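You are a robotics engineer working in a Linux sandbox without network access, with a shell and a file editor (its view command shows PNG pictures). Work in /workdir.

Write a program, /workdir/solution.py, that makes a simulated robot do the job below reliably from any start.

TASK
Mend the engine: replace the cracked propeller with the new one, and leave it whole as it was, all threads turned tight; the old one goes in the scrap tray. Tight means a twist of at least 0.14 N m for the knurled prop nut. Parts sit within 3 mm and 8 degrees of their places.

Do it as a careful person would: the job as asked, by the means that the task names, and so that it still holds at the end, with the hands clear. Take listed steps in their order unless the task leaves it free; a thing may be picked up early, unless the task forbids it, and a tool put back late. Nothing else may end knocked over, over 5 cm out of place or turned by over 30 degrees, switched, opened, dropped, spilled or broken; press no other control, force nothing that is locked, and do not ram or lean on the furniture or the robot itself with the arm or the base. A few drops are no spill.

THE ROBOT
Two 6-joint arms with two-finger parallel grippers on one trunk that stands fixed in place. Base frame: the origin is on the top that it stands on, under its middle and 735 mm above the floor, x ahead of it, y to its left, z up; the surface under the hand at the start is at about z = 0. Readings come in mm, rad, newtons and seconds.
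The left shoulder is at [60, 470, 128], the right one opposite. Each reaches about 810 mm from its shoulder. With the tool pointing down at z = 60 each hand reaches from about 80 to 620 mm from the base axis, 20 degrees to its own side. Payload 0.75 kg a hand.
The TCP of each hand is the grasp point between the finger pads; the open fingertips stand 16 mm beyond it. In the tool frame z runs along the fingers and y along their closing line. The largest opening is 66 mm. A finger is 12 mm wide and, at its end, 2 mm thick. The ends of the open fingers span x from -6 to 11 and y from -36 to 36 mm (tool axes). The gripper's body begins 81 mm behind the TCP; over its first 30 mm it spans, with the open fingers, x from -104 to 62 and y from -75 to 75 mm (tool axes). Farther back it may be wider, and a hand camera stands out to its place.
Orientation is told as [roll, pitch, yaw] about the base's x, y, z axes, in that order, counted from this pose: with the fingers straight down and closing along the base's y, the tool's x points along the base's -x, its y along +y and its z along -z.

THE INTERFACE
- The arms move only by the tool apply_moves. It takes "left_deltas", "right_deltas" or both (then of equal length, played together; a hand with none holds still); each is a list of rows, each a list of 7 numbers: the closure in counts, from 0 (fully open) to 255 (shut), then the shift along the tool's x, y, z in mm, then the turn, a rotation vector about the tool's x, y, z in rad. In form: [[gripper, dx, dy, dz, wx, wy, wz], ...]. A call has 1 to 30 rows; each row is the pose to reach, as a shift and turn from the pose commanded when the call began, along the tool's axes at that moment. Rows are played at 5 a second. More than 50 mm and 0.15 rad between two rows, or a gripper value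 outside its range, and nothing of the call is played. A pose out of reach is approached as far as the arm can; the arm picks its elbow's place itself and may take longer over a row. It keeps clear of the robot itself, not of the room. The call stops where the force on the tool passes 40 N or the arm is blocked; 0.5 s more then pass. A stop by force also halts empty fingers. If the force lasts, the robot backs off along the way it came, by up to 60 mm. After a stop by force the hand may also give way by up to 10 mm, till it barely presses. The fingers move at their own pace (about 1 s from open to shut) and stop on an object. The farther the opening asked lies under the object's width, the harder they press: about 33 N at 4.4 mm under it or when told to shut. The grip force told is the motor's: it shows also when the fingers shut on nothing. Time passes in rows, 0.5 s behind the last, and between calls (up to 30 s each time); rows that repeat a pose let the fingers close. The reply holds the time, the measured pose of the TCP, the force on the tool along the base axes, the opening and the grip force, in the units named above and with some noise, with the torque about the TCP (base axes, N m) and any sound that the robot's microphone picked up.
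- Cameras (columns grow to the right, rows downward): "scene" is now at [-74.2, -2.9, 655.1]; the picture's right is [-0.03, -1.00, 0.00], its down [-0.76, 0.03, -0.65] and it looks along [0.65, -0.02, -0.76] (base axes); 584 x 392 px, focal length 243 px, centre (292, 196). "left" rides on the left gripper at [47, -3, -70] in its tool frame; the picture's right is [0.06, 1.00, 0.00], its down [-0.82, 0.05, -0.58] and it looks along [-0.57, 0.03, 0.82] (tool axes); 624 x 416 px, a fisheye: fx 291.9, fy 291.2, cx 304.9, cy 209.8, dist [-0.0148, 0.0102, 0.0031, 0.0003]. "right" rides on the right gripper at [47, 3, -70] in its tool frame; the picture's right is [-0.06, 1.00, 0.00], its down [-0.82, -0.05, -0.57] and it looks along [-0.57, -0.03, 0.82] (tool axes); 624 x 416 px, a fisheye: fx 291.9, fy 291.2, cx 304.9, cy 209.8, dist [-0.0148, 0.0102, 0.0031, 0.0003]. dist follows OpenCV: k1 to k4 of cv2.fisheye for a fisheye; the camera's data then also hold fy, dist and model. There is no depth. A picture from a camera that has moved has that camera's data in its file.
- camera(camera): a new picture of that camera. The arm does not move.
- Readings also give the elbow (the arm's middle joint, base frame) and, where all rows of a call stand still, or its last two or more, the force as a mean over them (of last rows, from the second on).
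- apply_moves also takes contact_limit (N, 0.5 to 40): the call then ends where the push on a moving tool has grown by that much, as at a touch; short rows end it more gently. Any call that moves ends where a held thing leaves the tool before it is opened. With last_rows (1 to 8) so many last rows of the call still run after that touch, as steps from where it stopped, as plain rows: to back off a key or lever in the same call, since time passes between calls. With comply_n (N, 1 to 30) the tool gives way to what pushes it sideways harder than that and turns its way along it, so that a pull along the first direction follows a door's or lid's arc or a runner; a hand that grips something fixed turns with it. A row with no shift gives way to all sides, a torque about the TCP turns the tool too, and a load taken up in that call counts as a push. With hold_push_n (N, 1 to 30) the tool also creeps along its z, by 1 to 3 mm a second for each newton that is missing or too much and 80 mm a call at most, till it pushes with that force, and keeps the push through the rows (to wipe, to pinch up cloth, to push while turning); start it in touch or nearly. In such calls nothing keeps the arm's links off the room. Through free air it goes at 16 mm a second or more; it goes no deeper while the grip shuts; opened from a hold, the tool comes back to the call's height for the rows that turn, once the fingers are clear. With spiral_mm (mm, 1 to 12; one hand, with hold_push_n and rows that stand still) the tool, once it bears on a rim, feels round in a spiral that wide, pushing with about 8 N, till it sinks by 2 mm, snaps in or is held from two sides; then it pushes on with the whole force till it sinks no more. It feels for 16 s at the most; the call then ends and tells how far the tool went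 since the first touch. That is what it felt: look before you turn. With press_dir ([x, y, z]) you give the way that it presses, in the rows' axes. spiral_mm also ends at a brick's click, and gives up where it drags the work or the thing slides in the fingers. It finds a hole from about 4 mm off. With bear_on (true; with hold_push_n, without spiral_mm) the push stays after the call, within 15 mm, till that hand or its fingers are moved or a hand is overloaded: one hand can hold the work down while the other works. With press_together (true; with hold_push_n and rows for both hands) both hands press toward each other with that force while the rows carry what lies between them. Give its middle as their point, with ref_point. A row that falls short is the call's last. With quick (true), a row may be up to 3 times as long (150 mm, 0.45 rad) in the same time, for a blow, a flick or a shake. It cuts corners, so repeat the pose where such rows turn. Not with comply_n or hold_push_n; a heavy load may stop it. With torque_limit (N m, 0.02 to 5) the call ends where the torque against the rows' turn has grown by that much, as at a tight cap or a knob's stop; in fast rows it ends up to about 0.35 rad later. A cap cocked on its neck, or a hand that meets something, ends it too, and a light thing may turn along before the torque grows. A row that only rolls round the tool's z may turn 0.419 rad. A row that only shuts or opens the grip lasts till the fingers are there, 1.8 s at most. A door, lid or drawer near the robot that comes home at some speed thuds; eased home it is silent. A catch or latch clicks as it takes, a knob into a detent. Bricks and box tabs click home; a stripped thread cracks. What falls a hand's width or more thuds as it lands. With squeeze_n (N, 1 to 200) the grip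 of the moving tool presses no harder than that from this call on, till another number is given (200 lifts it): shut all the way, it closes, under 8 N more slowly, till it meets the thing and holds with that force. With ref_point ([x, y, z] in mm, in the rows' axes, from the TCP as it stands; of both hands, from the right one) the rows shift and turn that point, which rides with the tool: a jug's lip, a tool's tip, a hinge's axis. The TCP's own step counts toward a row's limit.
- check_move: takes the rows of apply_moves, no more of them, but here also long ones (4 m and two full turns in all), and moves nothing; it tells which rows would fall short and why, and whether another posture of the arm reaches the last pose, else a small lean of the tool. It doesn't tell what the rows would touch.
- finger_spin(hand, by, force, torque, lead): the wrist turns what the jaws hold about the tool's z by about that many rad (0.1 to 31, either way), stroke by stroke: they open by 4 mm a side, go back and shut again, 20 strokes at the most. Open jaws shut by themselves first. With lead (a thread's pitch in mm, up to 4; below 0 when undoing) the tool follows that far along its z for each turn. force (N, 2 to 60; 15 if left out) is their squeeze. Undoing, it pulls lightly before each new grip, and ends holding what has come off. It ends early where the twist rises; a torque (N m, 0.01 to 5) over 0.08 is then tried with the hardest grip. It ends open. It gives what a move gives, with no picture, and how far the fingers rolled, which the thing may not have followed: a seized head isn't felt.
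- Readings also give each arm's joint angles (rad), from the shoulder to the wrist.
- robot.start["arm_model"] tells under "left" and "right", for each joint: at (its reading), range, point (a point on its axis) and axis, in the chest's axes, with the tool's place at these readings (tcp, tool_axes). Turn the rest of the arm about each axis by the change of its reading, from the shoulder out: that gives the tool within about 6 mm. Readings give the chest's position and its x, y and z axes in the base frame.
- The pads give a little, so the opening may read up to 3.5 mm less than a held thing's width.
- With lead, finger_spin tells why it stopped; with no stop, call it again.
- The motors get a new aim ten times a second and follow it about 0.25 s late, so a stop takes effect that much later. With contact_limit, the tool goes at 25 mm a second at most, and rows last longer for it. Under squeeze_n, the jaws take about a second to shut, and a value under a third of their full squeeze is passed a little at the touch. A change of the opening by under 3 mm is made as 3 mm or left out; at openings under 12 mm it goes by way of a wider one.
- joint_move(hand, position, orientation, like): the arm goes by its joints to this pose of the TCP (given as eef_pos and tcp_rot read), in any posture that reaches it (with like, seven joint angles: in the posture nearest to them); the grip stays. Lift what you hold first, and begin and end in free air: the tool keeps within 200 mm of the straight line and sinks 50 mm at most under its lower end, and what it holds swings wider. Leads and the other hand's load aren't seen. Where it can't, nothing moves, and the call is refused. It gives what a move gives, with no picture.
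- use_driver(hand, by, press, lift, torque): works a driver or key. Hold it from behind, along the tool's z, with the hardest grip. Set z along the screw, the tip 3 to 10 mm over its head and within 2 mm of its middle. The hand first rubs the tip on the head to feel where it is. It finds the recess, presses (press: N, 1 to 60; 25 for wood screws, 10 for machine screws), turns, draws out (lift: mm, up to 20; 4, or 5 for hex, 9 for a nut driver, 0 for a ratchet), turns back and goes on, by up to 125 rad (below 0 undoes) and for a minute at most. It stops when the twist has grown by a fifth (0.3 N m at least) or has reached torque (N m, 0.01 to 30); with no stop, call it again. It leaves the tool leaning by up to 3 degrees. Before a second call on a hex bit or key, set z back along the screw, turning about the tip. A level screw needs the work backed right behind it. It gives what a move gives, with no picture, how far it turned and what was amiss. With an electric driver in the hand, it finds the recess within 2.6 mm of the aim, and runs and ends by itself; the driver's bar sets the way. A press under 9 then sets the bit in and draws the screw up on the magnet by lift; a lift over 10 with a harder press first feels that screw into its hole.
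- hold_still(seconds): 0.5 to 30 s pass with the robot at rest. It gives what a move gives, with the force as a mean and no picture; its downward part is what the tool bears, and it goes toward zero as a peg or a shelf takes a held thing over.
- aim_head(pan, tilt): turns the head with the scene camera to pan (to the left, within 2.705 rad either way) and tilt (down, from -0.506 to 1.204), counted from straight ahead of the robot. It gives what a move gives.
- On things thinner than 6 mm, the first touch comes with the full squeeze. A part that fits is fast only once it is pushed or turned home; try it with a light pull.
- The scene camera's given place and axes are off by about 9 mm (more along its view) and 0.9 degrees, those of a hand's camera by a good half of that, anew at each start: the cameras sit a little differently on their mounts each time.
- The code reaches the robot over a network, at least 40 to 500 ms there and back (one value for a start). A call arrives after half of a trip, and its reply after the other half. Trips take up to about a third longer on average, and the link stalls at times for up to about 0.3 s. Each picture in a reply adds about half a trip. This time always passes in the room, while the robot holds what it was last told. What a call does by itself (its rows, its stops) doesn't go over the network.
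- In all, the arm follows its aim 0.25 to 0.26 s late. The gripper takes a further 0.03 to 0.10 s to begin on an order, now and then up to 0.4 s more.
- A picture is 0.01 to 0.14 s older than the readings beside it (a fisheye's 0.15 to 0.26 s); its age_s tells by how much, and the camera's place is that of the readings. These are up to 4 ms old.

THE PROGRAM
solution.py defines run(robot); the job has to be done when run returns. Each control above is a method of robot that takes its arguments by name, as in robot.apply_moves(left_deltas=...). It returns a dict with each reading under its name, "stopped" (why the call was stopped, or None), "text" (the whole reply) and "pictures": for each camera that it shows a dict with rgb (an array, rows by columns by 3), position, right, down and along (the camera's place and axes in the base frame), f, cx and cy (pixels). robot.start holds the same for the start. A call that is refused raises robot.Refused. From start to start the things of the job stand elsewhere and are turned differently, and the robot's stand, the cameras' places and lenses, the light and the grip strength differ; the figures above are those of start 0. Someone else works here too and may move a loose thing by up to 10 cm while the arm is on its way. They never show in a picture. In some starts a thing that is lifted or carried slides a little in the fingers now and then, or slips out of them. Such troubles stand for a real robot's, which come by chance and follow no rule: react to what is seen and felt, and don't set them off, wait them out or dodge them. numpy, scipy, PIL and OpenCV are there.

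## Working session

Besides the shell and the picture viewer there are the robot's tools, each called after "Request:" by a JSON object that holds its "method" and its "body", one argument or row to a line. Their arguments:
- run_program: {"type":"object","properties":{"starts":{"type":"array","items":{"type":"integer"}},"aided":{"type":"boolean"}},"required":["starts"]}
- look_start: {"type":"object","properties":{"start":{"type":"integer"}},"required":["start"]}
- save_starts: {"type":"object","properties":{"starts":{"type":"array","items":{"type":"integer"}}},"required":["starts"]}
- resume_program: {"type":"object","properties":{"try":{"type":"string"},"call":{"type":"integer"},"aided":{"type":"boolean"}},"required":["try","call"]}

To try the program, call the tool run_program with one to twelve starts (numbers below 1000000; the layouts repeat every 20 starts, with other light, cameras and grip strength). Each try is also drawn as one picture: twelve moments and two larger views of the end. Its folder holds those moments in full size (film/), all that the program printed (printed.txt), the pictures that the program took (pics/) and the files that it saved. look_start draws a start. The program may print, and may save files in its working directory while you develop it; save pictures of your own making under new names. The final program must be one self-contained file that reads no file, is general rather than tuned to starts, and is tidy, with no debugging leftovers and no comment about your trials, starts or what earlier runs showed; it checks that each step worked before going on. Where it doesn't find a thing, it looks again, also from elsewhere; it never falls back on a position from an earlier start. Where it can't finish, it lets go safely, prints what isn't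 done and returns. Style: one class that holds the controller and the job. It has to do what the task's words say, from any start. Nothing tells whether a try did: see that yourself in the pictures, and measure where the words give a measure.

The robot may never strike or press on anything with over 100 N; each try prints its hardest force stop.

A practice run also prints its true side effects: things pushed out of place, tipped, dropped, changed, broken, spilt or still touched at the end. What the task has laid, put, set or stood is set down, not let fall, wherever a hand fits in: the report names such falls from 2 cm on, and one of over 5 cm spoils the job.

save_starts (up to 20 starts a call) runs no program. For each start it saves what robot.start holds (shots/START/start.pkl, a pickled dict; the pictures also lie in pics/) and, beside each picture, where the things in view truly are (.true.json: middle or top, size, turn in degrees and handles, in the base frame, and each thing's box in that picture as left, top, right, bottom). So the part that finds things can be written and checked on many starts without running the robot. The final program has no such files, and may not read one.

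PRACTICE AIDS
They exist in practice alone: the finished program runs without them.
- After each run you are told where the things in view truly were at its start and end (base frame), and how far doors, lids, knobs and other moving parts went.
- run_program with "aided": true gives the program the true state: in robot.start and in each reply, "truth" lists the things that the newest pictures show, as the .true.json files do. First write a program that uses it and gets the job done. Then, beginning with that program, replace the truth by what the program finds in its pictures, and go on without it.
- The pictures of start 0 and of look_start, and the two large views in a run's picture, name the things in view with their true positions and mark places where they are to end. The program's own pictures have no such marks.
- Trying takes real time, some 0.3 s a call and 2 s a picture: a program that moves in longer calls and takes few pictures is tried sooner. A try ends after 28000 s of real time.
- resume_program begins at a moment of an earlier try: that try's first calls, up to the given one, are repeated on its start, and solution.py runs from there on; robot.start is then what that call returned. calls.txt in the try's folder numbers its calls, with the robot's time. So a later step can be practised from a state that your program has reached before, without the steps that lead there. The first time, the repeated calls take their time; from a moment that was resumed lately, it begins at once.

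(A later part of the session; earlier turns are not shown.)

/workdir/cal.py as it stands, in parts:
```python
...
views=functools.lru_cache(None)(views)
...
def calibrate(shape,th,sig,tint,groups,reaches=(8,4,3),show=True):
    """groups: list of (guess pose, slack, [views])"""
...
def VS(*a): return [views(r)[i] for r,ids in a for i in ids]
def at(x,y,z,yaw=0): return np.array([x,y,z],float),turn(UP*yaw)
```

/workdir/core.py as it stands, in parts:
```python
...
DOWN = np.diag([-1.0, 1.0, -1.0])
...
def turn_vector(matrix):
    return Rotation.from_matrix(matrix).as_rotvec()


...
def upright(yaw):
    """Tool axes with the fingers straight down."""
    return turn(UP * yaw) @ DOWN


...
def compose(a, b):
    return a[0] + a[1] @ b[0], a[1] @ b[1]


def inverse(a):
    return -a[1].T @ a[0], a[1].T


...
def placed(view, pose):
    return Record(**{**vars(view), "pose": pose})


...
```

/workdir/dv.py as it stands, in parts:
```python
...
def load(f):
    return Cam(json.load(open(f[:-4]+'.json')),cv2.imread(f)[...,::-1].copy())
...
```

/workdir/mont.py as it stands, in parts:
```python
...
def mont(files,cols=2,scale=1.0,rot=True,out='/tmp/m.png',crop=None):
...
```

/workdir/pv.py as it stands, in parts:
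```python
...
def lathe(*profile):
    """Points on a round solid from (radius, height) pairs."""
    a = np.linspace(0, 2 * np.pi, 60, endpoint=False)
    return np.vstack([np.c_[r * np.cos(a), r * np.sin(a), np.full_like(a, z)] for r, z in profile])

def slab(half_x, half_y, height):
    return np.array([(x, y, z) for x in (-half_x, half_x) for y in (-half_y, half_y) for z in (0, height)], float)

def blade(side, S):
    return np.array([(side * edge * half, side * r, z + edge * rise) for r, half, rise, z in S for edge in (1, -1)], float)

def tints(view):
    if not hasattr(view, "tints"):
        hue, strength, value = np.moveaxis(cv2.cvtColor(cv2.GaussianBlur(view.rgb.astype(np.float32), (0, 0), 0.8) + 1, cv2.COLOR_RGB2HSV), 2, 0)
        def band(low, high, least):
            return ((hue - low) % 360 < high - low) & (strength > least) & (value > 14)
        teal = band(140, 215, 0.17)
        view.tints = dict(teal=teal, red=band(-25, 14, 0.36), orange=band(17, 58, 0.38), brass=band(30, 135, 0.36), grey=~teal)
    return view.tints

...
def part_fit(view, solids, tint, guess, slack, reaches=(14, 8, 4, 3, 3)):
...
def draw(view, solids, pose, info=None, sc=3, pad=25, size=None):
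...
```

```bash
cd /workdir; cat > t17.py <<'E'
from cal import *
BP=[lathe((27.9,104.5),(27.9,106.1))]; PL=[slab(54.4,74.4,3)+[0,0,20]]
for r,ids in [(5,[15,16,17]),(10,[0,2,7,8,11]),(11,[0,1,2,6]),(12,[0,1,9,10]),(13,[0,1,2,3]),(15,[0,2,4]),(16,[1,2,7,8,9]),(17,[1,2,7,8])]:
    V=views(r)
    for i in ids:
        v=V[i]
        p0,s0,i0=part_fit(v,PL,'grey',at(-40,1,0),[3,3,.01,1e-4,1e-4,.05],(6,4,3))
        p,s,info=part_fit(v,BP,'bright',at(-40,1,0),[2,2,.01,1e-4,1e-4,1e-4],(6,4,3,2.5))
        print(r,i,int(v.tool[0][2]),'plate',p0[0][:2],'%.1f %.2f'%(np.degrees(turn_vector(p0[1])[2]),s0),' rim',p[0][:2],'%.2f'%s,info and np.sqrt(np.diag(info.cov))[:2])
E
python t17.py
cat > t18.py <<'E'
from cal import *
sl=np.array([3,3,1e-3,1e-5,1e-5,1e-5]); free=np.array([3,3,3,.03,.03,1e-5])
def held(r,i,g):
    v=views(r)[i]; return (v.tool[0]+v.tool[1]@np.array(g,float),v.tool[1]@DOWN)
print('cone')
Z=np.array([0,8,18,28,38,46,53,59,63,66,67.]); R=np.array([27,27.5,27,26,23.5,21,17,12.5,8.5,4,1])
G=[(at(-40,-0.5,106),sl,VS((5,[1,2,3,4,6]))),(at(-70.8,-275.8,12),sl,VS((5,[14]),(10,[6,15,16]),(16,[6]),(17,[6]),(20,[1,2]))),(at(-41,0,106),sl,VS((20,[10])))]
th,P=calibrate(lambda t:[lathe(*zip(t,Z))],R,np.full(len(R),2.),'red',G,(12,6,3))
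S=[lathe(*zip(th,Z))]
ims=[]
for (g,s,vs),p in zip(G,P):
    for v in vs[:4]:
        q,sup,info=part_fit(v,S,'red',p,sl,(4,3)); ims.append(draw(v,S,q,info,size=340)); print(q[0],round(sup,2))
mont(ims,4)
E
python t18.py
```

```text
5 15 176 plate [-40.78  -0.56] 0.1 0.58  rim [-40.37  -1.17] 0.75 [0.04 0.05]
5 16 173 plate [-40.23  -0.15] 0.6 0.50  rim [-40.31  -0.97] 0.69 [0.04 0.04]
5 17 139 plate [-39.82  -1.03] 0.3 0.52  rim [-40.84  -0.32] 0.34 [0.11 0.17]
10 0 150 plate [-40.16  -0.75] 1.7 0.34  rim [-39.71  -0.74] 0.47 [0.04 0.05]
10 2 186 plate [-39.86  -1.52] 1.2 0.41  rim [-39.38  -0.76] 0.68 [0.04 0.06]
10 7 181 plate [-39.26   0.67] 0.9 0.49  rim [-39.53  -0.81] 0.48 [0.07 0.08]
10 8 165 plate [-39.84   0.01] 0.4 0.49  rim [-39.59  -0.54] 0.75 [0.03 0.05]
10 11 187 plate [-40.12   0.4 ] 0.9 0.40  rim [-39.52  -0.83] 0.60 [0.04 0.06]
11 0 223 plate [-40.32  -2.71] 0.6 0.67  rim [-39.21  -1.3 ] 0.74 [0.13 0.12]
11 1 190 plate [-39.44  -1.08] 0.9 0.55  rim [-40.14  -0.08] 0.46 [0.05 0.07]
11 2 169 plate [-39.69  -0.8 ] 0.6 0.47  rim [-40.11   0.17] 0.47 [0.05 0.05]
11 6 155 plate [-39.82   1.52] 0.8 0.26  rim [-40.34   1.81] 0.28 [0.07 0.05]
12 0 180 plate [-40.51   2.33] 0.9 0.53  rim [-40.61   1.57] 0.47 [0.06 0.06]
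12 1 164 plate [-40.81   2.34] 1.3 0.62  rim [-40.73   1.48] 0.70 [0.04 0.04]
12 9 177 plate [-40.95   1.12] 1.7 0.41  rim [-40.56   1.73] 0.58 [0.04 0.07]
12 10 172 plate [-40.91   0.97] 1.9 0.37  rim [-40.65   1.48] 0.55 [0.04 0.06]
13 0 168 plate [-40.73   0.98] 1.7 0.36  rim [-40.65   1.53] 0.56 [0.04 0.06]
13 1 168 plate [-40.82  -0.86] 1.8 0.43  rim [-40.68   1.48] 0.53 [0.04 0.06]
13 2 169 plate [-41.07   0.96] 1.9 0.39  rim [-40.74   1.34] 0.54 [0.04 0.06]
13 3 160 plate [-40.95   0.97] 1.7 0.40  rim [-40.8    1.28] 0.55 [0.04 0.05]
15 0 148 plate [-41.27   0.95] 2.2 0.33  rim [-40.72   1.35] 0.41 [0.04 0.06]
15 2 158 plate [-41.14   0.96] 1.9 0.30  rim [-40.73   1.37] 0.52 [0.04 0.05]
15 4 151 plate [-41.24   0.96] 2.1 0.30  rim [-40.77   1.44] 0.43 [0.04 0.05]
16 1 168 plate [-41.21   2.23] 1.3 0.47  rim [-40.81   1.48] 0.68 [0.04 0.05]
16 2 165 plate [-40.38   2.48] 0.8 0.38  rim [-40.58   1.53] 0.48 [0.05 0.07]
16 7 176 plate [-40.92   0.97] 1.8 0.36  rim [-40.58   1.69] 0.62 [0.04 0.06]
16 8 158 plate [-41.07   1.9 ] 1.9 0.36  rim [-40.76   1.59] 0.51 [0.04 0.05]
16 9 167 plate [-40.99   1.78] 1.1 0.44  rim [-40.72   1.61] 0.73 [0.04 0.05]
17 1 167 plate [-41.08   2.11] 1.3 0.48  rim [-40.65   1.78] 0.75 [0.04 0.05]
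17 2 164 plate [-40.45   2.61] 0.9 0.35  rim [-40.62   1.56] 0.43 [0.06 0.07]
17 7 178 plate [-40.66   0.92] 1.6 0.42  rim [-40.63   1.37] 0.58 [0.04 0.06]
17 8 150 plate [-41.17   0.52] 2.1 0.34  rim [-40.86   1.3 ] 0.47 [0.04 0.05]
cone
theta [27.69 27.97 27.96 27.9  25.68 22.23 18.36 13.5   9.6   4.    1.  ] medres [0.56 0.75 0.34 0.58 0.4  0.27 0.31 0.25 0.44 0.4  0.33 0.13 0.23 0.65]
  group 0 [-40.34  -0.56 106.  ] [-0.  0. -0.]
  group 1 [ -69.02 -276.76   12.  ] [ 0. -0. -0.]
  group 2 [-41.58  -0.78 106.  ] [0. 0. 0.]
[-40.93  -0.2  106.  ] 0.38
[-40.57   0.19 106.  ] 0.66
[-40.43  -0.53 106.  ] 0.84
[-40.14  -0.33 106.  ] 0.63
[ -69.  -276.9   12. ] 0.84
[ -68.95 -276.71   12.  ] 0.89
[ -69.04 -276.64   12.  ] 0.4
[ -69.29 -276.7    12.  ] 0.88
[-41.53  -0.73 106.  ] 0.61
```

View /tmp/m.png

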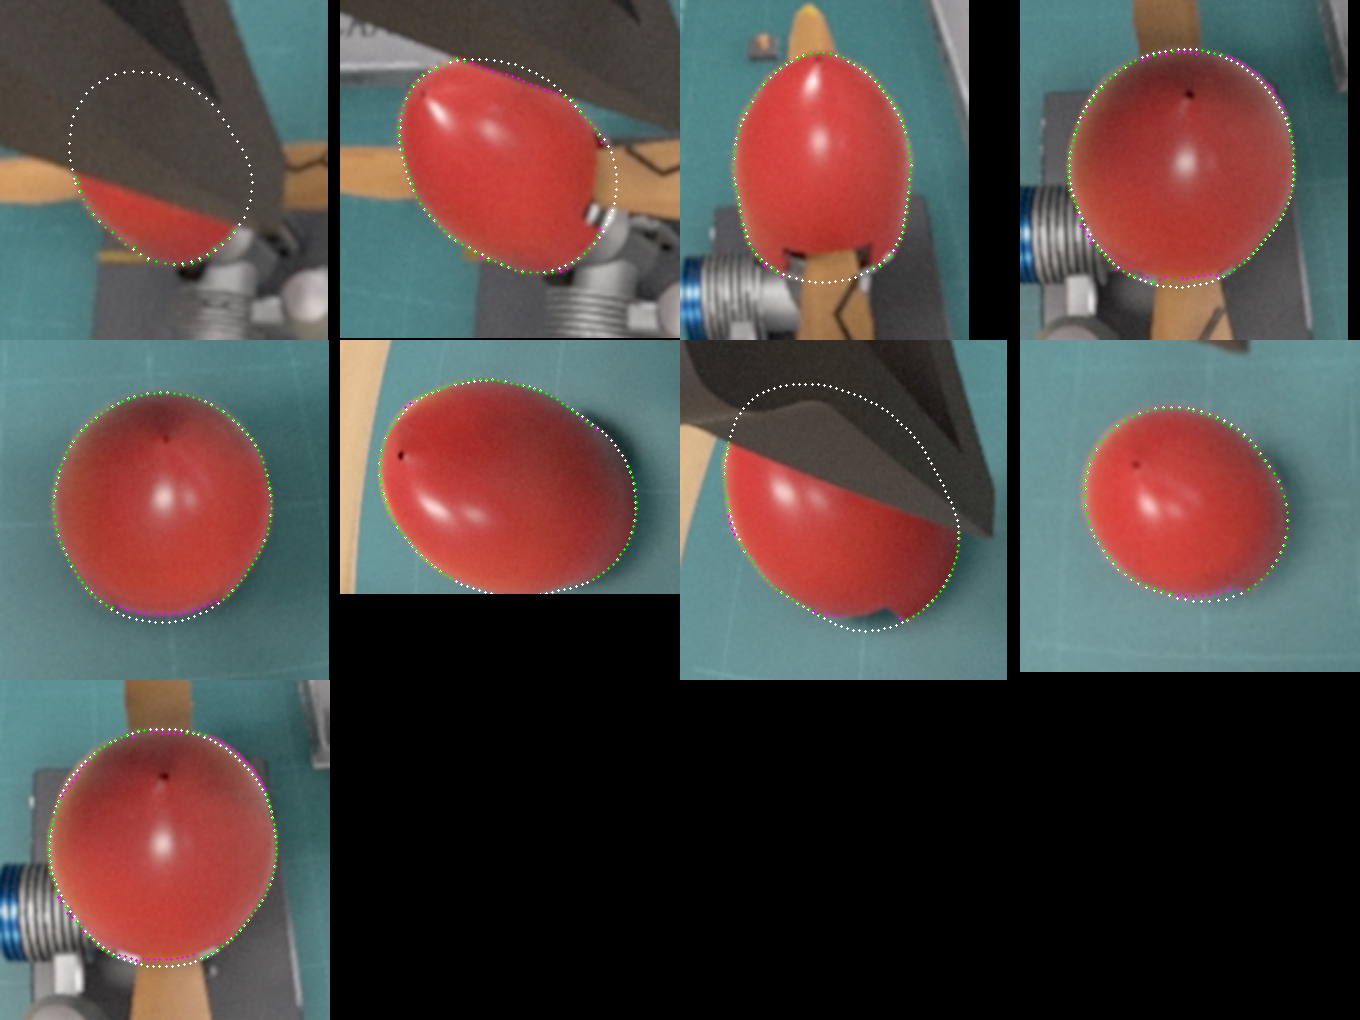

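```bash
cd /workdir; sed -i 's/red=band(-25, 14, 0.36)/red=band(-25, 14, 0.3)/' pv.py; cat > t19.py <<'E'
from cal import *
sl=np.array([3,3,1e-3,1e-5,1e-5,1e-5]); free=np.array([3,3,3,.03,.03,1e-5])
ims=[]
def show(S,tint,G,P,n=2):
    for (g,s,vs),p in zip(G,P):
        for v in vs[:n]:
            q,sup,info=part_fit(v,S,tint,p,s,(4,3)); ims.append(draw(v,S,q,info,size=230,pad=12)); print('    ',q[0],round(sup,2))
print('nut')
G=[(at(-40.3,-1,126),sl,VS((5,[15,16,17]))),(at(3,-234,12),sl,VS((10,[6,15,16]),(16,[10,3]),(17,[3,4]),(12,[2])))]
th,P=calibrate(lambda t:[lathe((t[0],t[1]),(t[0],t[2]))],[12,0,13],[1,1,1],'brass',G,(12,6,3)); show([lathe((th[0],th[1]),(th[0],th[2]))],'brass',G,P,3)
print('washer')
G=[(at(-39.5,-1,121),sl,VS((10,[7,8,9]))),(at(4,-291,12),sl,VS((10,[15,16]),(16,[3,4]),(12,[2]))),(at(-40.6,1.5,121),sl,VS((17,[1,2])))]
th,P=calibrate(lambda t:[lathe((t[0],t[1]),(t[0],t[2]))],[14.5,0,5],[1,1,1],'red',G,(12,6,3)); show([lathe((th[0],th[1]),(th[0],th[2]))],'red',G,P)
print('prop')
RR=np.array([13,25,40,55,70,85,100,108,114.])
def prop(t):
    n=len(RR); S=list(zip(RR,t[3:3+n],t[3+n:3+2*n],np.full(n,t[-1])))
    return [lathe((t[0],t[1]),(t[0],t[2])),blade(1,S),blade(-1,S)]
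sp=np.array([3,3,1e-3,1e-5,1e-5,.05])
G=[(at(69.2,-220.3,20),sp,VS((12,[2,3,4]),(10,[16]),(5,[1,2,3]))),(at(-39.5,-1,109),sp,VS((11,[0,1,2]))),(at(-40.6,1.5,109),sp,VS((16,[1,2])))]
th0=np.r_[12.5,0,12,[6,8,10,11,10.5,9,7,5,1],np.zeros(9),6]
th,P=calibrate(prop,th0,np.r_[.5,.5,.5,np.full(9,2.),np.full(9,3.),2],'orange',G,(8,4,3)); show(prop(th),'orange',G,P)
mont(ims,6)
E
time python t19.py
```

```text
nut
theta [11.42  0.81 12.42] medres [0.65 0.49 0.64 0.28 0.2  0.47 0.29 0.23 0.2  0.4  0.76]
  group 0 [-40.69  -0.93 126.  ] [ 0.  0. -0.]
  group 1 [   5.67 -232.27   12.  ] [0. 0. 0.]
     [-40.68  -1.12 126.  ] 0.59
     [-40.66  -0.71 126.  ] 0.52
     [-40.57  -0.98 126.  ] 0.61
     [   5.8  -232.12   12.  ] 0.85
     [   5.69 -232.42   12.  ] 1.0
     [   5.57 -232.26   12.  ] 0.62
washer
theta [14.23 -0.08  5.1 ] medres [0.3  0.31 0.34 0.17 0.14 0.18 0.31 0.28 0.26 0.32]
  group 0 [-40.    -0.39 121.  ] [ 0. -0. -0.]
  group 1 [   4.7  -291.64   12.  ] [ 0. -0. -0.]
  group 2 [-41.01   2.15 121.  ] [-0.  0.  0.]
     [-39.92  -0.45 121.  ] 0.77
     [-40.02  -0.44 121.  ] 0.89
     [   4.73 -291.59   12.  ] 1.0
     [   4.49 -291.69   12.  ] 1.0
     [-40.97   2.3  121.  ] 0.89
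     [-41.06   2.03 121.  ] 0.78
prop
theta [12.5  -0.63 11.81  5.24  7.64  9.57 10.83  9.01  9.19  6.99  5.43  1.24 -2.24 -4.3  -3.25 -3.52 -0.53 -1.91 -1.1  -0.8  -0.19  6.58] medres [0.14 0.16 0.17 0.2  0.23 0.21 0.11 0.18 0.24 0.3  0.22 0.18]
  group 0 [  70.07 -219.73   20.  ] [ 0.   -0.    0.02]
  group 1 [-39.88  -0.1  109.  ] [-0.    0.    0.79]
  group 2 [-40.39   2.51 109.  ] [ 0.   -0.   -0.38]
     [  70.11 -219.54   20.  ] 0.87
     [  70.07 -219.72   20.  ] 0.86
     [-39.86  -0.08 109.  ] 0.94
     [-39.81   0.04 109.  ] 0.8
     [-40.44   2.44 109.  ] 0.8
     [-40.33   2.72 109.  ] 0.8
real	0m48.897s
user	0m53.094s
sys	0m0.384s
```

View /tmp/m.png

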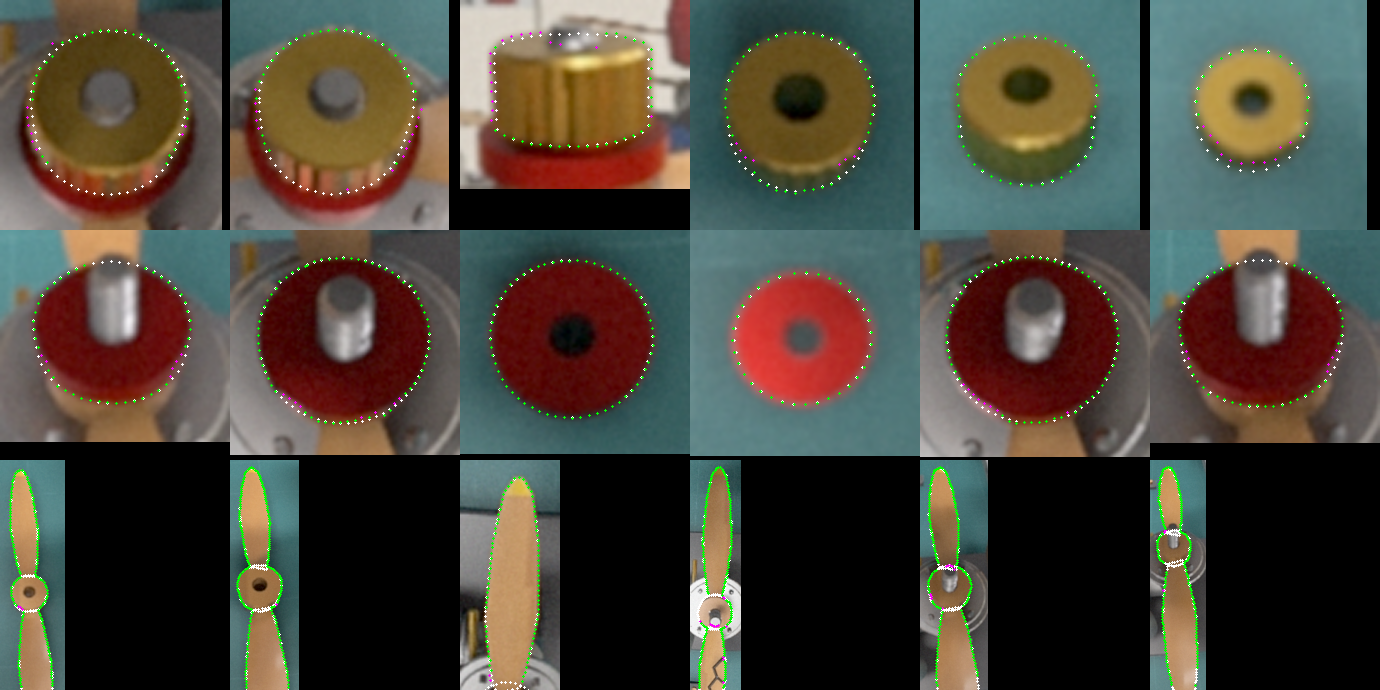

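```bash
cd /workdir; cat >> pv.py <<'E'

BLADE=[(13,5.2,-2.6),(25,7.6,-4),(40,9.6,-3.5),(55,10.8,-3.2),(70,10.4,-2.5),(85,9.2,-1.9),(100,7,-1.1),(108,5.4,-.8),(114,1.2,0)]
BL=[(*b,6.4) for b in BLADE]
c=lathe((27.8,0),(28,8),(28,17),(27.9,28),(25.7,38),(22.2,46),(18.4,53),(13.5,59),(9.6,63),(4,66),(1,67))
SH=dict(prop=([lathe((12.5,-0.3),(12.5,11.9)),blade(1,BL),blade(-1,BL)],'orange'),nut=([lathe((11.45,0.7),(11.45,12.4))],'brass'),washer=([lathe((14.25,0),(14.25,5))],'red'),
  cone=([c[(np.abs(c[:,0])>14)|(c[:,2]>10)]],'red'))
E
cat > t20.py <<'E'
from cal import *
ims=[]
for name,dz,lst in [('nut',19,VS((10,[1,2,3,4,5]),(17,[5,6,7,8]))),('washer',15,VS((10,[10,11,12,13]),(16,[5,6,7,8]))),('prop',17,VS((12,[6,7,8,9,10]),(13,[3]),(15,[0,2,10]),(16,[0]))),('cone',22,VS((5,[8,9,10,11,12]),(20,[4,5,6,7,8,9])))]:
    S,tint=SH[name]
    for k,v in enumerate(lst):
        w=placed(v,compose(inverse(v.tool),v.pose))
        R0=upright(np.pi/2).T
        out=[]
        for d in ([0,0,0],[5,0,4],[-5,0,4],[4,0,-5]):
            p,s,info=part_fit(w,S,tint,(np.array([3,0,dz])+d,R0),[6,1,6,.015,.08,.04],(24,14,8,4,3))
            out.append((s,p,info))
        s,p,info=max(out,key=lambda o:o[0])
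        print(name,k,p[0],np.degrees(turn_vector(p[1]@R0.T)),'sup',np.array([o[0] for o in out]),'spread %.1f'%max(np.linalg.norm(o[1][0]-p[0]) for o in out),'world',(v.tool[0]+v.tool[1]@p[0]).round(1))
        if k in(2,5,6): ims.append(draw(w,S,p,info,size=340,pad=15))
mont(ims,4)
E
time python t20.py
```

```text
nut 0 [ 0.27  0.03 18.04] [ 0.48 -0.25 -1.07] sup [0.59 0.59 0.59 0.6 ] spread 0.0 world [-40.1  -1.3 135.1]
nut 1 [ 0.04  0.11 18.24] [-0.38 -1.73  0.04] sup [0.61 0.62 0.61 0.62] spread 0.0 world [-40.7  -2.1 168.4]
nut 2 [-0.25 -0.04 18.72] [-0.36 -0.85  0.82] sup [0.78 0.78 0.78 0.78] spread 0.0 world [   4.3 -232.6  156.8]
nut 3 [-0.29  0.03 18.74] [-0.44 -0.89  0.42] sup [0.73 0.75 0.73 0.73] spread 0.0 world [   5.3 -231.6   40. ]
nut 4 [ 0.01  0.15 17.92] [ 0.32 -1.84 -1.02] sup [0.75 0.72 0.74 0.74] spread 0.0 world [   5.7 -232.3   12.7]
nut 5 [-0.24  0.05 15.9 ] [ 0.72 -1.4   0.19] sup [0.79 0.07 0.78 0.79] spread 13.6 world [   2.8 -231.9   12.4]
nut 6 [-0.51  0.04 16.46] [-0.13 -1.73  0.36] sup [0.78 0.77 0.78 0.77] spread 0.1 world [   2.3 -232.4  156.1]
nut 7 [-0.19  0.   16.03] [ 0.4  -2.28  0.28] sup [0.67 0.68 0.67 0.67] spread 0.1 world [-42.5  -1.  162.2]
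nut 8 [ 0.14  0.03 15.92] [ 0.31  0.53 -0.54] sup [0.64 0.13 0.65 0.63] spread 21.1 world [-41.2   0.8 134.3]
washer 0 [ 3.14  0.17 13.01] [ 0.53 -0.79  0.54] sup [0.53 0.52 0.53 0.53] spread 0.2 world [-40.9  -0.8 122.1]
washer 1 [ 2.71 -0.02 13.82] [ 0.04 -2.01  0.41] sup [0.63 0.63 0.63 0.62] spread 0.1 world [-40.7  -1.3 173.4]
washer 2 [ 2.92 -0.06 13.46] [-0.2  -0.52  0.41] sup [0.78 0.78 0.79 0.79] spread 0.0 world [   4.8 -292.7  165. ]
washer 3 [ 2.21 -0.15 14.52] [-0.3  -1.83 -0.43] sup [0.69 0.68 0.7  0.7 ] spread 0.2 world [   5.3 -290.2   43.7]
washer 4 [ 3.34 -0.04 16.56] [-0.36 -3.57 -0.76] sup [0.81 0.8  0.79 0.81] spread 0.2 world [   1.3 -291.    11.8]
washer 5 [ 3.63 -0.04 16.44] [-0.13 -1.16  0.38] sup [0.82 0.82 0.82 0.82] spread 0.0 world [   0.2 -293.9  162.9]
washer 6 [ 3.24 -0.08 17.02] [-0.55 -2.48 -0.36] sup [0.76 0.75 0.73 0.76] spread 0.1 world [-39.6   3.1 159.7]
washer 7 [ 3.72 -0.04 16.26] [-0.13 -1.95  0.49] sup [0.66 0.63 0.62 0.61] spread 0.1 world [-41.3  -0.7 142.3]
prop 0 [ 2.22 -0.   16.13] [-0.41 -0.22  0.02] sup [0.69 0.69 0.69 0.69] spread 0.0 world [  68.9 -220.    20.4]
prop 1 [ 2.13 -0.   16.44] [-0.97 -0.38  0.01] sup [0.72 0.72 0.72 0.72] spread 0.0 world [  64.9 -223.1   45.3]
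prop 2 [ 1.77 -0.06 17.07] [-0.8  -0.54 -0.03] sup [0.68 0.68 0.68 0.68] spread 0.0 world [  68.1 -219.1  156.1]
prop 3 [ 1.76 -0.02 17.07] [-0.96 -0.15  0.03] sup [0.63 0.63 0.63 0.63] spread 0.0 world [-43.1   3.7 160.2]
prop 4 [ 1.75 -0.02 17.07] [-1.04 -0.25  0.01] sup [0.63 0.63 0.63 0.63] spread 0.0 world [-41.8   2.1 155.2]
prop 5 [ 1.86  0.01 16.93] [-1.22 -0.34  0.01] sup [0.66 0.66 0.66 0.66] spread 0.0 world [-41.2   4.9 143.2]
prop 6 [ 2.03  0.02 16.68] [-1.42 -0.36 -0.01] sup [0.68 0.68 0.68 0.68] spread 0.0 world [-41.3   1.8 131.7]
prop 7 [ 1.9   0.01 16.93] [-0.99 -0.09  0.04] sup [0.65 0.65 0.65 0.65] spread 0.0 world [-42.    4.  141.9]
prop 8 [ 2.32  0.01 16.35] [-1.31  3.79  0.27] sup [0.67 0.67 0.67 0.67] spread 0.0 world [-41.7  -0.7 142.1]
prop 9 [ 1.99  0.01 16.53] [-1.04 -0.35  0.01] sup [0.6 0.6 0.6 0.6] spread 0.2 world [-40.4   2.2 109.2]
cone 0 [-1.22  0.1  21.03] [ 0.07 -0.09  1.66] sup [0.58 0.61 0.57 0.58] spread 0.1 world [-40.4  -0.7 105.8]
cone 1 [-1.53 -0.07 21.14] [ 0.36 -0.92  1.6 ] sup [0.62 0.61 0.61 0.62] spread 0.0 world [-40.8  -0.9 140.3]
cone 2 [-1.46  0.03 21.12] [ 0.41 -1.24 -0.84] sup [0.56 0.57 0.57 0.56] spread 0.0 world [-39.8   0.9 164.9]
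cone 3 [-1.53 -0.18 21.16] [ 0.42 -0.51 -0.8 ] sup [0.58 0.59 0.58 0.59] spread 0.0 world [ -41.8 -146.7  159.2]
cone 4 [-1.47 -0.01 21.13] [ 0.14 -0.5  -0.62] sup [0.58 0.58 0.57 0.57] spread 0.0 world [ -70.1 -279.9   34. ]
cone 5 [ 3.05 -0.53 24.26] [-0.21  2.95 -1.55] sup [0.58 0.6  0.59 0.57] spread 0.0 world [ -69.8 -276.     9.1]
cone 6 [ 2.99 -0.85 24.39] [ 0.21  3.41 -0.9 ] sup [0.54 0.53 0.54 0.52] spread 0.1 world [ -69.6 -278.3  161.3]
cone 7 [ 3.11 -0.46 24.16] [-0.09  2.67 -0.47] sup [0.52 0.5  0.52 0.5 ] spread 0.0 world [-42.1 -63.4 159.6]
cone 8 [ 3.3  -0.79 24.45] [ 0.17  3.72 -1.92] sup [0.47 0.47 0.48 0.47] spread 0.1 world [-39.5   1.  161.5]
cone 9 [ 4.06  0.36 21.3 ] [-1.01 -0.21  0.67] sup [0.65 0.65 0.66 0.64] spread 0.0 world [-42.   -1.2 107.1]
cone 10 [ 4.18  0.39 21.36] [-1.02  0.11 -0.29] sup [0.63 0.63 0.62 0.63] spread 0.0 world [-42.   -0.8 106. ]
real	0m19.191s
user	0m17.263s
sys	0m2.311s
```

View /tmp/m.png

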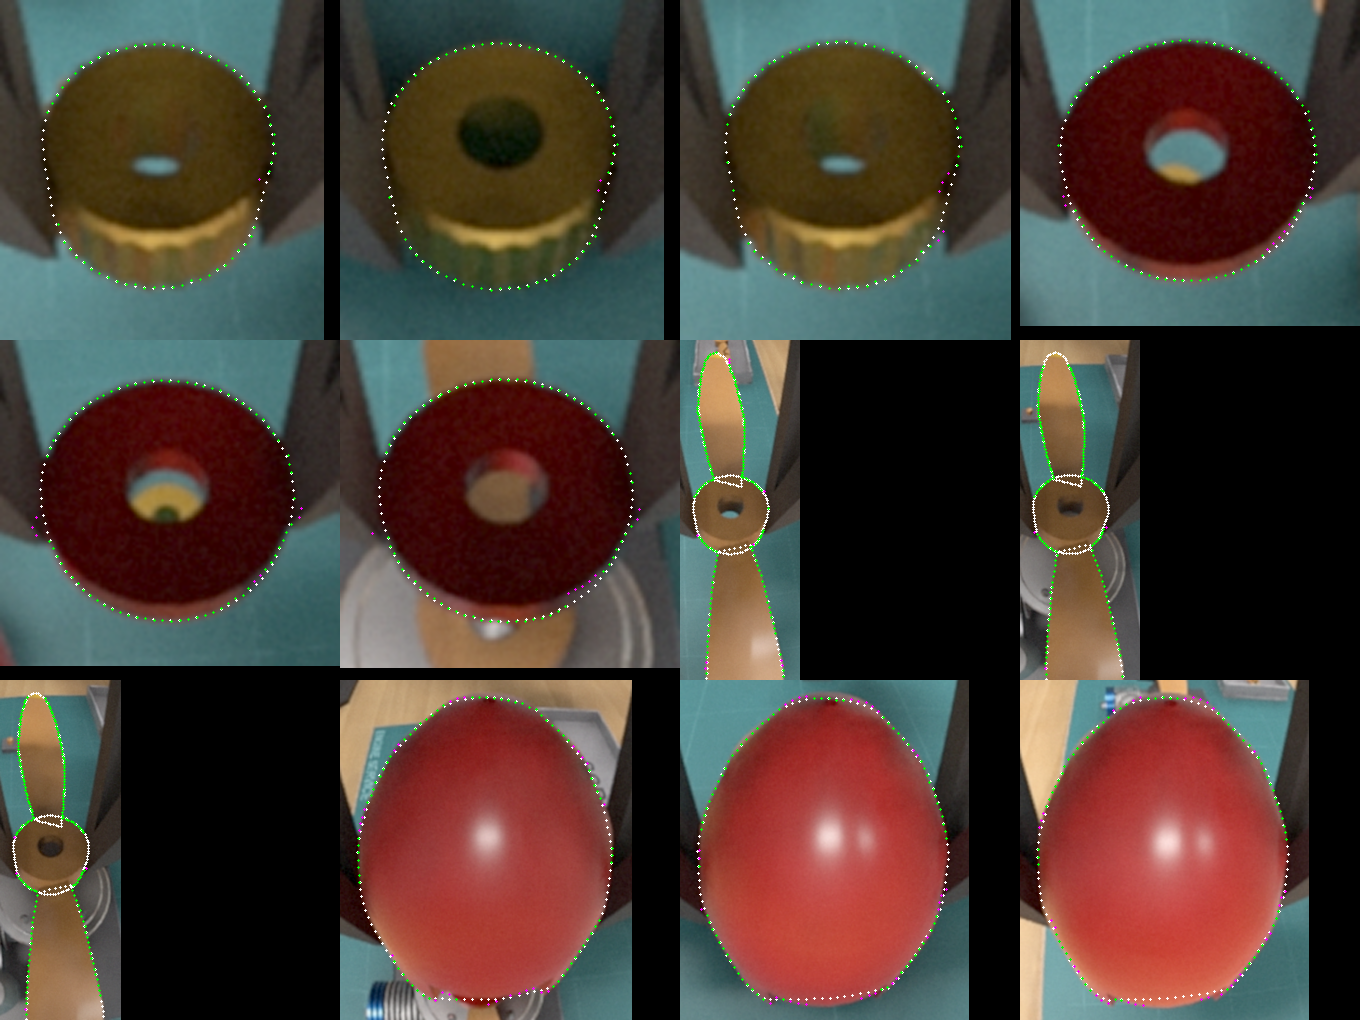

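```bash
cd /workdir; cat > t21.py <<'E'
from cal import *
sl=np.array([3,3,1e-3,1e-5,1e-5,1e-5]); sy=np.array([3,3,1e-3,1e-3,1e-3,.1])
def cone(t):
    R,Zb,H,e1,e2,w,h=t
    u=np.sin(np.linspace(0,np.pi/2,14))
    prof=[(R,h)]+[(R*max(1-s**e1,0)**e2,Zb+(H-Zb)*s) for s in u]
    a=np.linspace(-1,1,20)*np.arccos(w/R)
    skirt=np.c_[R*np.cos(a),R*np.sin(a),0*a]
    return [np.vstack([lathe(*prof),skirt,-skirt])]
G=[(at(-40.3,-0.6,106),sy,VS((5,[2,3,4,6,7]))),(at(-40.3,-0.6,106),sy,VS((5,[8]))),(at(-69,-276.8,12),sy,VS((5,[14]),(10,[6,15,16]),(16,[6]),(17,[6]),(20,[1,2,3]))),(at(-69.5,-276.8,12),sy,VS((20,[4]))),(at(-41.6,-0.8,106),sy,VS((20,[9,10])))]
th,P=calibrate(cone,[28,24,67,2,0.55,13,16],[.3,4,1,.3,.1,3,3],'red',G,(10,5,3))
S=cone(th); ims=[]
for (g,s,vs),p in zip(G,P):
    for v in vs[-2:]:
        q,sup,info=part_fit(v,S,'red',p,[6,6,6,.08,.08,.1],(8,4,3)); ims.append(draw(v,S,q,info,size=340,pad=12)); print(q[0],np.degrees(turn_vector(q[1])),round(sup,2))
TR=lambda t:[np.vstack([slab(t[0],t[1],0)+[0,0,t[2]],slab(t[3],t[4],0)+[0,0,12]])]
G=[(at(90,205,0),np.array([5,5,1e-3,1e-5,1e-5,.05]),VS((5,[0,3,4,6,15]),(11,[0,7,8])))]
print('tray'); th,P=calibrate(TR,[42.5,135,34,42.5,135],[1,1,1,2,2],'grey',G,(8,4,3))
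for v in G[0][2]:
    q,sup,info=part_fit(v,TR(th),'grey',P[0],G[0][1],(8,4,3)); print(q[0],np.degrees(turn_vector(q[1])),round(sup,2)); ims.append(draw(v,TR(th),q,info,size=340,pad=12))
mont(ims[:9]+ims[-3:],4)
E
time python t21.py
```

```text
theta [27.95 25.29 68.14  1.75  0.68 16.84 17.71] medres [0.83 0.31 0.6  0.5  0.47 0.54 0.24 0.24 0.34 0.4  0.34 0.22 0.15 0.18 0.5  0.63 0.54 0.7 ]
  group 0 [-40.38  -0.44 106.  ] [ 0.01  0.21 -1.04]
  group 1 [-40.41  -0.68 106.  ] [ 0.    0.12 -1.38]
  group 2 [ -69.13 -276.55   12.  ] [ 0.6   0.12 -0.7 ]
  group 3 [ -69.14 -276.65   12.  ] [-0.21  0.01  3.06]
  group 4 [-41.77  -0.78 106.  ] [ 0.03  0.05 -2.65]
[-40.34  -0.47 105.41] [-0.39  0.85 -3.09] 0.72
[-40.49  -0.54 105.95] [-0.18  0.25 -0.62] 0.69
[-40.49  -0.74 105.92] [-0.12  0.23 -3.05] 0.59
[ -69.06 -276.38   12.53] [ 1.34  0.06 -1.26] 0.99
[ -69.11 -276.79   11.88] [0.16 0.04 1.68] 0.74
[ -69.19 -276.78    9.38] [-3.92 -1.17  2.53] 0.42
[-41.95  -0.73 106.03] [ 0.3   0.23 -2.45] 0.67
[-42.45  -1.12 105.67] [-1.34  2.44 -4.17] 0.72
tray
theta [ 41.02 134.61  36.63  42.21 136.78] medres [0.5  3.02 0.45 0.45 0.43 0.68 0.36 0.16]
  group 0 [ 90.28 207.41  -0.  ] [ 0.    0.   -0.07]
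[ 92.53 207.09  -0.  ] [0.   0.   1.14] 0.3
[ 96.94 207.35  -0.  ] [ 0.    0.   -0.07] 0.39
[ 94.61 207.34  -0.  ] [ 0.    0.   -2.08] 0.3
[ 90.09 208.55  -0.  ] [ 0.    0.   -0.07] 0.34
[ 90.14 207.6   -0.  ] [0.   0.   0.01] 0.37
[ 90.76 207.58  -0.  ] [0.   0.   0.13] 0.24
[ 90.45 209.26  -0.  ] [ 0.    0.   -0.02] 0.49
[ 90.29 207.41   0.  ] [ 0.    0.   -0.12] 0.38
real	0m21.752s
user	0m23.339s
sys	0m0.312s
```

View /tmp/m.png

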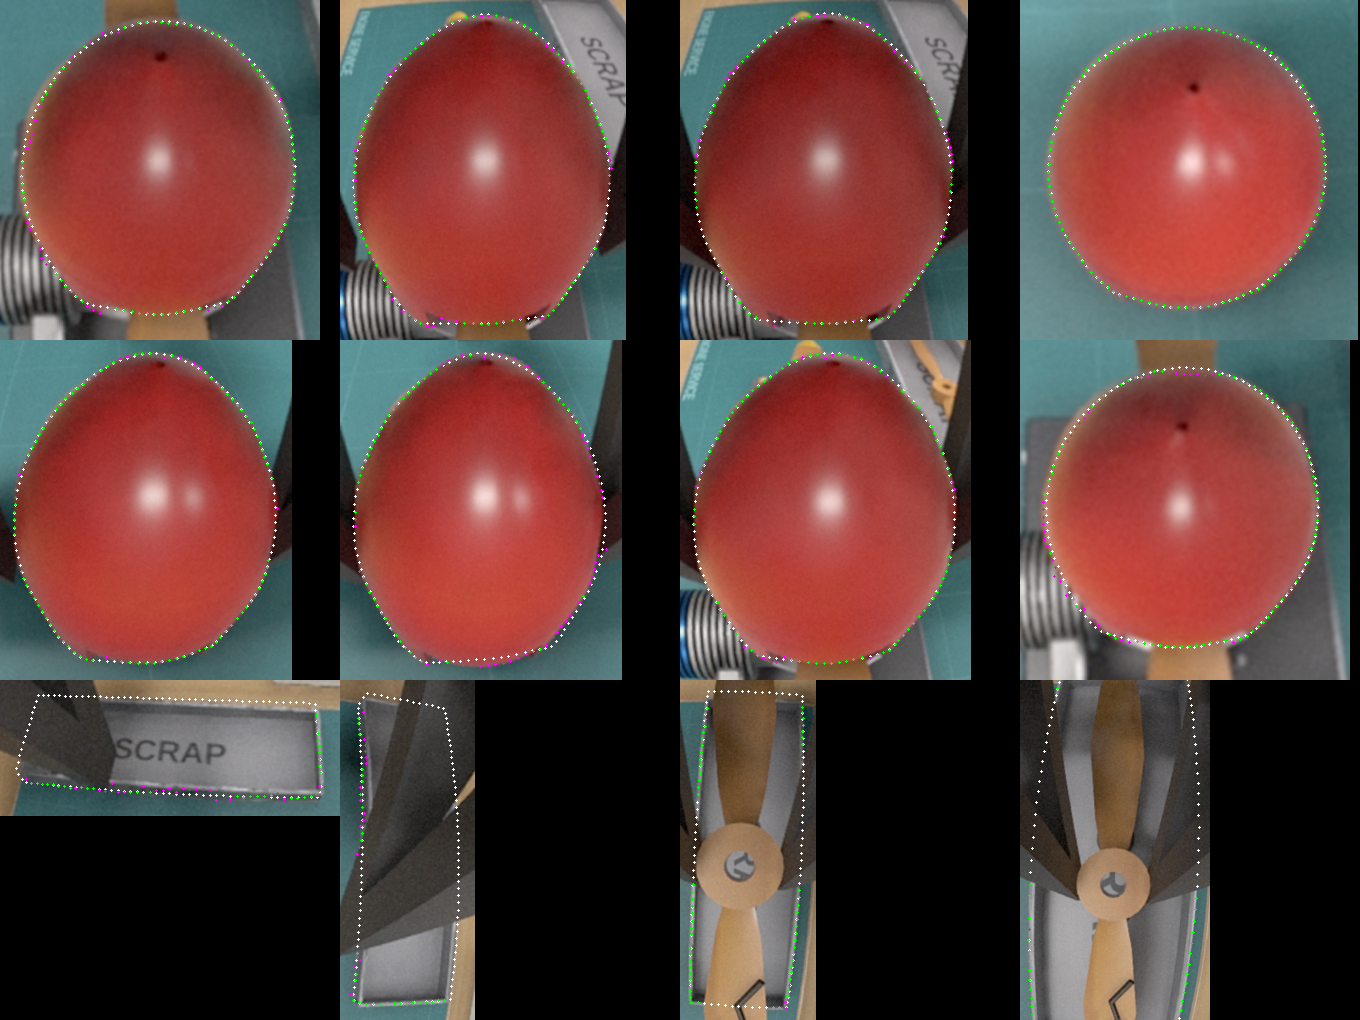

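```bash
cd /workdir
ls runs/017_start0 runs/009_start0 | head -30; grep -h sink runs/017_*/printed.txt | sed 's/ *sink//' | head -62 | paste - - | cut -c1-110; grep -h sink runs/020_*/printed.txt | sed 's/ *sink//' | head -44 | paste - - | cut -c1-110; python - <<'E'
from vw import *
print([(int(np.degrees(turn_vector(v.tool[1]@DOWN)[2])),int(v.support)) for r in (8,9,17) for v in views(r)])
E
```

```text
runs/009_start0:
calls.txt
d10.pkl
d11.pkl
d12.pkl
d13.pkl
d5.pkl
d6.pkl
d7.pkl
d8.pkl
d9.pkl
e10.pkl
e11.pkl
e12.pkl
e13.pkl
e5.pkl
e6.pkl
e7.pkl
e8.pkl
e9.pkl
film
film.png
log.pkl
pics
printed.txt
solution.py
views.pkl

runs/017_start0:
calls.txt
 [  1.33   0.9  176.71] Fz -5.1	 [  1.32   0.9  175.03] Fz 3.5
 [  0.98  -0.3  159.4 ] Fz 3.6	 [  0.23  -0.89 157.49] Fz 3.7
 [ -0.12  -0.9  157.11] Fz 3.6	 [ -0.51  -0.4  152.84] Fz 3.3
 [ -0.34  -0.5  148.36] Fz 1.9	 [ -0.34  -0.21 147.63] Fz 3.6
 [ -0.27  -0.31 144.16] Fz 2.9	 [ -0.47  -0.12 142.34] Fz 1.1
 [  0.03   0.77 139.72] Fz 2.5	 [ -0.4   -0.12 137.7 ] Fz 4.6
 [ -0.41  -0.03 137.65] Fz 6.3	 [ -0.31   0.07 137.63] Fz 5.4
 [ -0.33  -0.04 137.57] Fz 8.8	 [ 0.65  0.92 62.06] Fz 2.8
 [ 0.15  0.3  59.56] Fz 4.3	 [ 0.59  0.75 56.46] Fz 3.3
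 [ 1.03  0.69 51.58] Fz 3.8	 [ 1.06  0.75 48.29] Fz 3.2
 [ 0.09  0.1  43.7 ] Fz 3.5	 [ 0.31  0.06 40.81] Fz 2.8
 [-0.76 -0.49 36.52] Fz 2.5	 [-1.03 -0.83 33.13] Fz 3.7
 [-0.4  -0.5  28.64] Fz 6.0	 [ -1.5   -2.04 178.26] Fz -5.8
 [ -0.12   0.33 175.47] Fz -5.1	 [  0.6    1.62 172.88] Fz 2.7
 [  0.14   0.83 166.49] Fz 1.4	 [  0.31   0.52 159.01] Fz 3.1
 [  0.71   1.02 157.51] Fz 3.0	 [ -0.23   0.32 150.33] Fz 3.9
 [ -0.25   0.32 150.3 ] Fz 4.3	 [ -0.27   0.22 150.28] Fz 6.8
 [  0.18  -0.09 108.11] Fz 2.9	 [  0.02   0.44 104.12] Fz 2.2
 [  0.78   1.08 100.33] Fz 3.1	 [ 0.19  0.22 95.05] Fz 2.5
 [ 0.65  0.63 89.56] Fz 2.6	 [ 0.59  0.27 84.67] Fz 2.1
 [ 0.53  0.2  79.88] Fz 3.6	 [-0.13 -0.48 74.09] Fz 3.0
 [ 0.84  0.12 69.11] Fz 3.3	 [ 0.37 -0.34 64.62] Fz 2.7
 [ 0.32 -0.43 59.44] Fz 3.3	 [ 0.89 -0.34 53.26] Fz 3.1
 [ 0.43 -0.41 49.07] Fz 3.3	 [ 0.47 -0.22 45.17] Fz 2.5
 [-0.37 -0.69 39.5 ] Fz 3.1	 [ 0.82  0.49 34.53] Fz 3.0
 [  0.71   1.68 185.98] Fz -5.9	 [  0.72   1.68 170.57] Fz 3.3
 [  0.37   1.39 166.18] Fz 2.7	 [ -0.2    0.6  162.08] Fz 2.6
 [ -0.25   0.   158.77] Fz -1.1	 [ -0.47   0.   155.77] Fz 3.4
 [ -0.92  -0.79 152.76] Fz 3.5	 [ -0.62  -0.89 152.06] Fz 0.2
 [ -0.34  -0.5  147.64] Fz 3.0	 [ -0.35  -0.4  144.15] Fz 2.3
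 [ -0.16  -0.2  141.94] Fz 2.6	 [  0.53  -0.11 138.84] Fz 2.4
 [  0.84   0.48 137.22] Fz 1.8	 [  0.82   0.28 133.92] Fz 2.3
 [ -0.68   0.88 129.54] Fz 2.9	 [ -0.59   0.78 129.31] Fz 4.1
 [ -0.5    0.87 129.16] Fz 4.6	 [ -0.61   0.46 129.03] Fz 6.5
 [ -0.42   0.36 128.59] Fz 8.7	
[(89, 43), (90, 54), (89, 47), (90, 52), (89, 46), (90, 56), (89, 46), (90, 56), (89, 44), (90, 54), (89, 46), (90, 57), (89, 44), (90, 56), (89, 48), (90, 55), (89, 45), (90, 57), (89, 43), (90, 53), (89, 49), (90, 54), (89, 48), (90, 52), (89, 44), (90, 56), (89, 48), (90, 51), (89, 47), (89, 55), (89, 63), (89, 43), (89, 34), (89, 24), (89, 58), (90, 50), (89, 44), (-89, 36), (89, 54), (89, 51), (89, 53), (89, 53), (89, 50), (89, 54), (89, 51)]
```

```bash
cd /workdir; grep '#' runs/019_*/printed.txt | cut -c1-150 | head -44; python -c "
import pickle,numpy as np
s=pickle.load(open('shots/0/start.pkl','rb')); print(np.round(s['arm_model']['right']['range'],2).tolist())"
```

```text
  #435 apply r [328.1, -3.3, 143.9] [0.04, 0.032, -2.625] F[-3.0, -6.2, -3.4] Tz0.0 op32.0 g0.1   
  #436 apply r [327.6, -3.9, 145.0] [0.042, 0.029, -2.625] F[-2.1, -4.9, -4.0] Tz0.02 op32.0 g0.1   
  #437 apply r [327.4, -3.4, 145.1] [0.04, 0.031, -2.625] F[5.9, 10.3, 3.8] Tz0.03 op22.9 g32.5   
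  #438 apply r [327.1, -3.2, 144.9] [0.016, 0.047, 3.07] F[-4.8, -9.5, -5.4] Tz0.03 op22.9 g33.0   
  #439 apply r [327.1, -3.2, 144.9] [0.012, 0.049, 3.014] F[6.8, 12.2, 3.9] Tz0.06 op22.9 g33.3   
  #440 apply r [327.0, -3.1, 144.9] [0.009, 0.051, 2.964] F[7.2, 13.1, 5.5] Tz0.01 op22.9 g32.9   
  #441 apply r [326.9, -3.4, 144.9] [0.009, 0.05, 2.922] F[-5.5, -11.8, -5.6] Tz0.07 op22.9 g33.7   
  #442 apply r [326.9, -3.4, 144.9] [0.006, 0.051, 2.868] F[-2.4, -5.6, -4.3] Tz0.05 op22.9 g32.9   
  #443 apply r [327.0, -3.4, 144.8] [0.004, 0.05, 2.819] F[6.3, 11.4, 5.5] Tz0.06 op22.9 g32.8   
  #444 apply r [327.0, -3.3, 144.8] [0.0, 0.051, 2.77] F[4.9, 10.4, 3.2] Tz0.05 op22.9 g32.9   
  #445 apply r [327.0, -3.3, 144.8] [-0.004, 0.049, 2.719] F[-1.3, -1.1, -0.5] Tz0.05 op22.9 g33.4   
  #446 apply r [327.0, -3.3, 144.8] [-0.005, 0.051, 2.665] F[5.5, 10.1, 3.0] Tz0.05 op22.9 g33.7   
  #447 apply r [326.9, -3.3, 144.8] [-0.008, 0.051, 2.612] F[5.2, 7.1, -0.1] Tz0.07 op22.9 g32.4   
  #448 apply r [327.0, -3.3, 144.8] [-0.01, 0.049, 2.567] F[-1.2, -3.1, -5.5] Tz0.05 op22.9 g33.3   
  #449 apply r [326.9, -3.5, 144.8] [-0.011, 0.049, 2.522] F[-6.6, -11.4, -7.1] Tz0.06 op22.9 g32.9   
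  #450 apply r [327.0, -3.4, 144.8] [-0.014, 0.049, 2.466] F[6.1, 11.2, 3.4] Tz0.08 op22.9 g32.8   
  #451 apply r [327.0, -3.4, 144.8] [-0.017, 0.047, 2.424] F[1.0, -0.5, -1.8] Tz0.12 op22.6 g32.9   
  #452 apply r [327.0, -3.5, 144.7] [-0.019, 0.045, 2.376] F[7.4, 13.0, 5.5] Tz0.15 op22.6 g33.2   
  #453 apply r [326.9, -4.2, 144.8] [-0.021, 0.044, 2.334] F[-2.8, -5.7, -8.2] Tz0.17 op22.6 g33.0   
  #454 apply r [326.9, -4.2, 144.8] [-0.023, 0.044, 2.281] F[-2.4, -4.2, -7.2] Tz0.18 op22.6 g33.0   
  #455 apply r [326.9, -4.2, 144.7] [-0.025, 0.044, 2.232] F[3.0, 3.7, -1.6] Tz0.22 op22.9 g33.1   
 view0 #456 right sup 40 surprise [0.07 0.28 0.16] [-0.04  0.05  0.05] tool [-42.25  -0.16 145.37] [ -0.26   0.92 126.96]
  #457 apply r [327.0, -4.1, 144.7] [-0.026, 0.042, 2.189] F[4.9, 8.3, 1.0] Tz0.25 op22.9 g32.7   
 view1 #458 right sup 39 surprise [0.18 0.03 0.08] [-0.05 -0.02 -0.01] tool [-41.97  -0.03 145.47] [ -0.25   0.98 124.49]
  #459 apply r [327.0, -4.1, 144.7] [-0.028, 0.04, 2.14] F[1.7, 3.1, -0.6] Tz0.23 op22.9 g33.0   
 view2 #460 right sup 41 surprise [0.11 0.01 0.  ] [-0.01 -0.02 -0.06] tool [-41.86  -0.01 145.48] [ -0.25   0.94 121.62]
  #461 apply r [327.0, -4.1, 144.7] [-0.032, 0.039, 2.089] F[4.8, 7.6, 1.3] Tz0.31 op22.9 g33.4   
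 view3 #462 right sup 42 surprise [-0.11  0.04 -0.  ] [-0.04  0.06  0.05] tool [-41.98   0.02 145.46] [ -0.33   0.9  118.75]
  #463 apply r [327.3, -4.7, 145.3] [-0.032, 0.042, 2.065] F[-3.1, -4.9, -3.1] Tz0.06 op33.8 g0.2   
 view4 #464 right sup 45 surprise [0.07 0.01 0.03] [ 0.05  0.01 -0.01] tool [-41.61  -0.57 146.07] [ -0.49   1.03 117.37]
[[-3.05, 3.05], [-1.82, 1.22], [0.0, 0.0], [0.03, 3.11], [-3.05, 3.05], [-1.83, 2.2], [-3.05, 3.05]]
```

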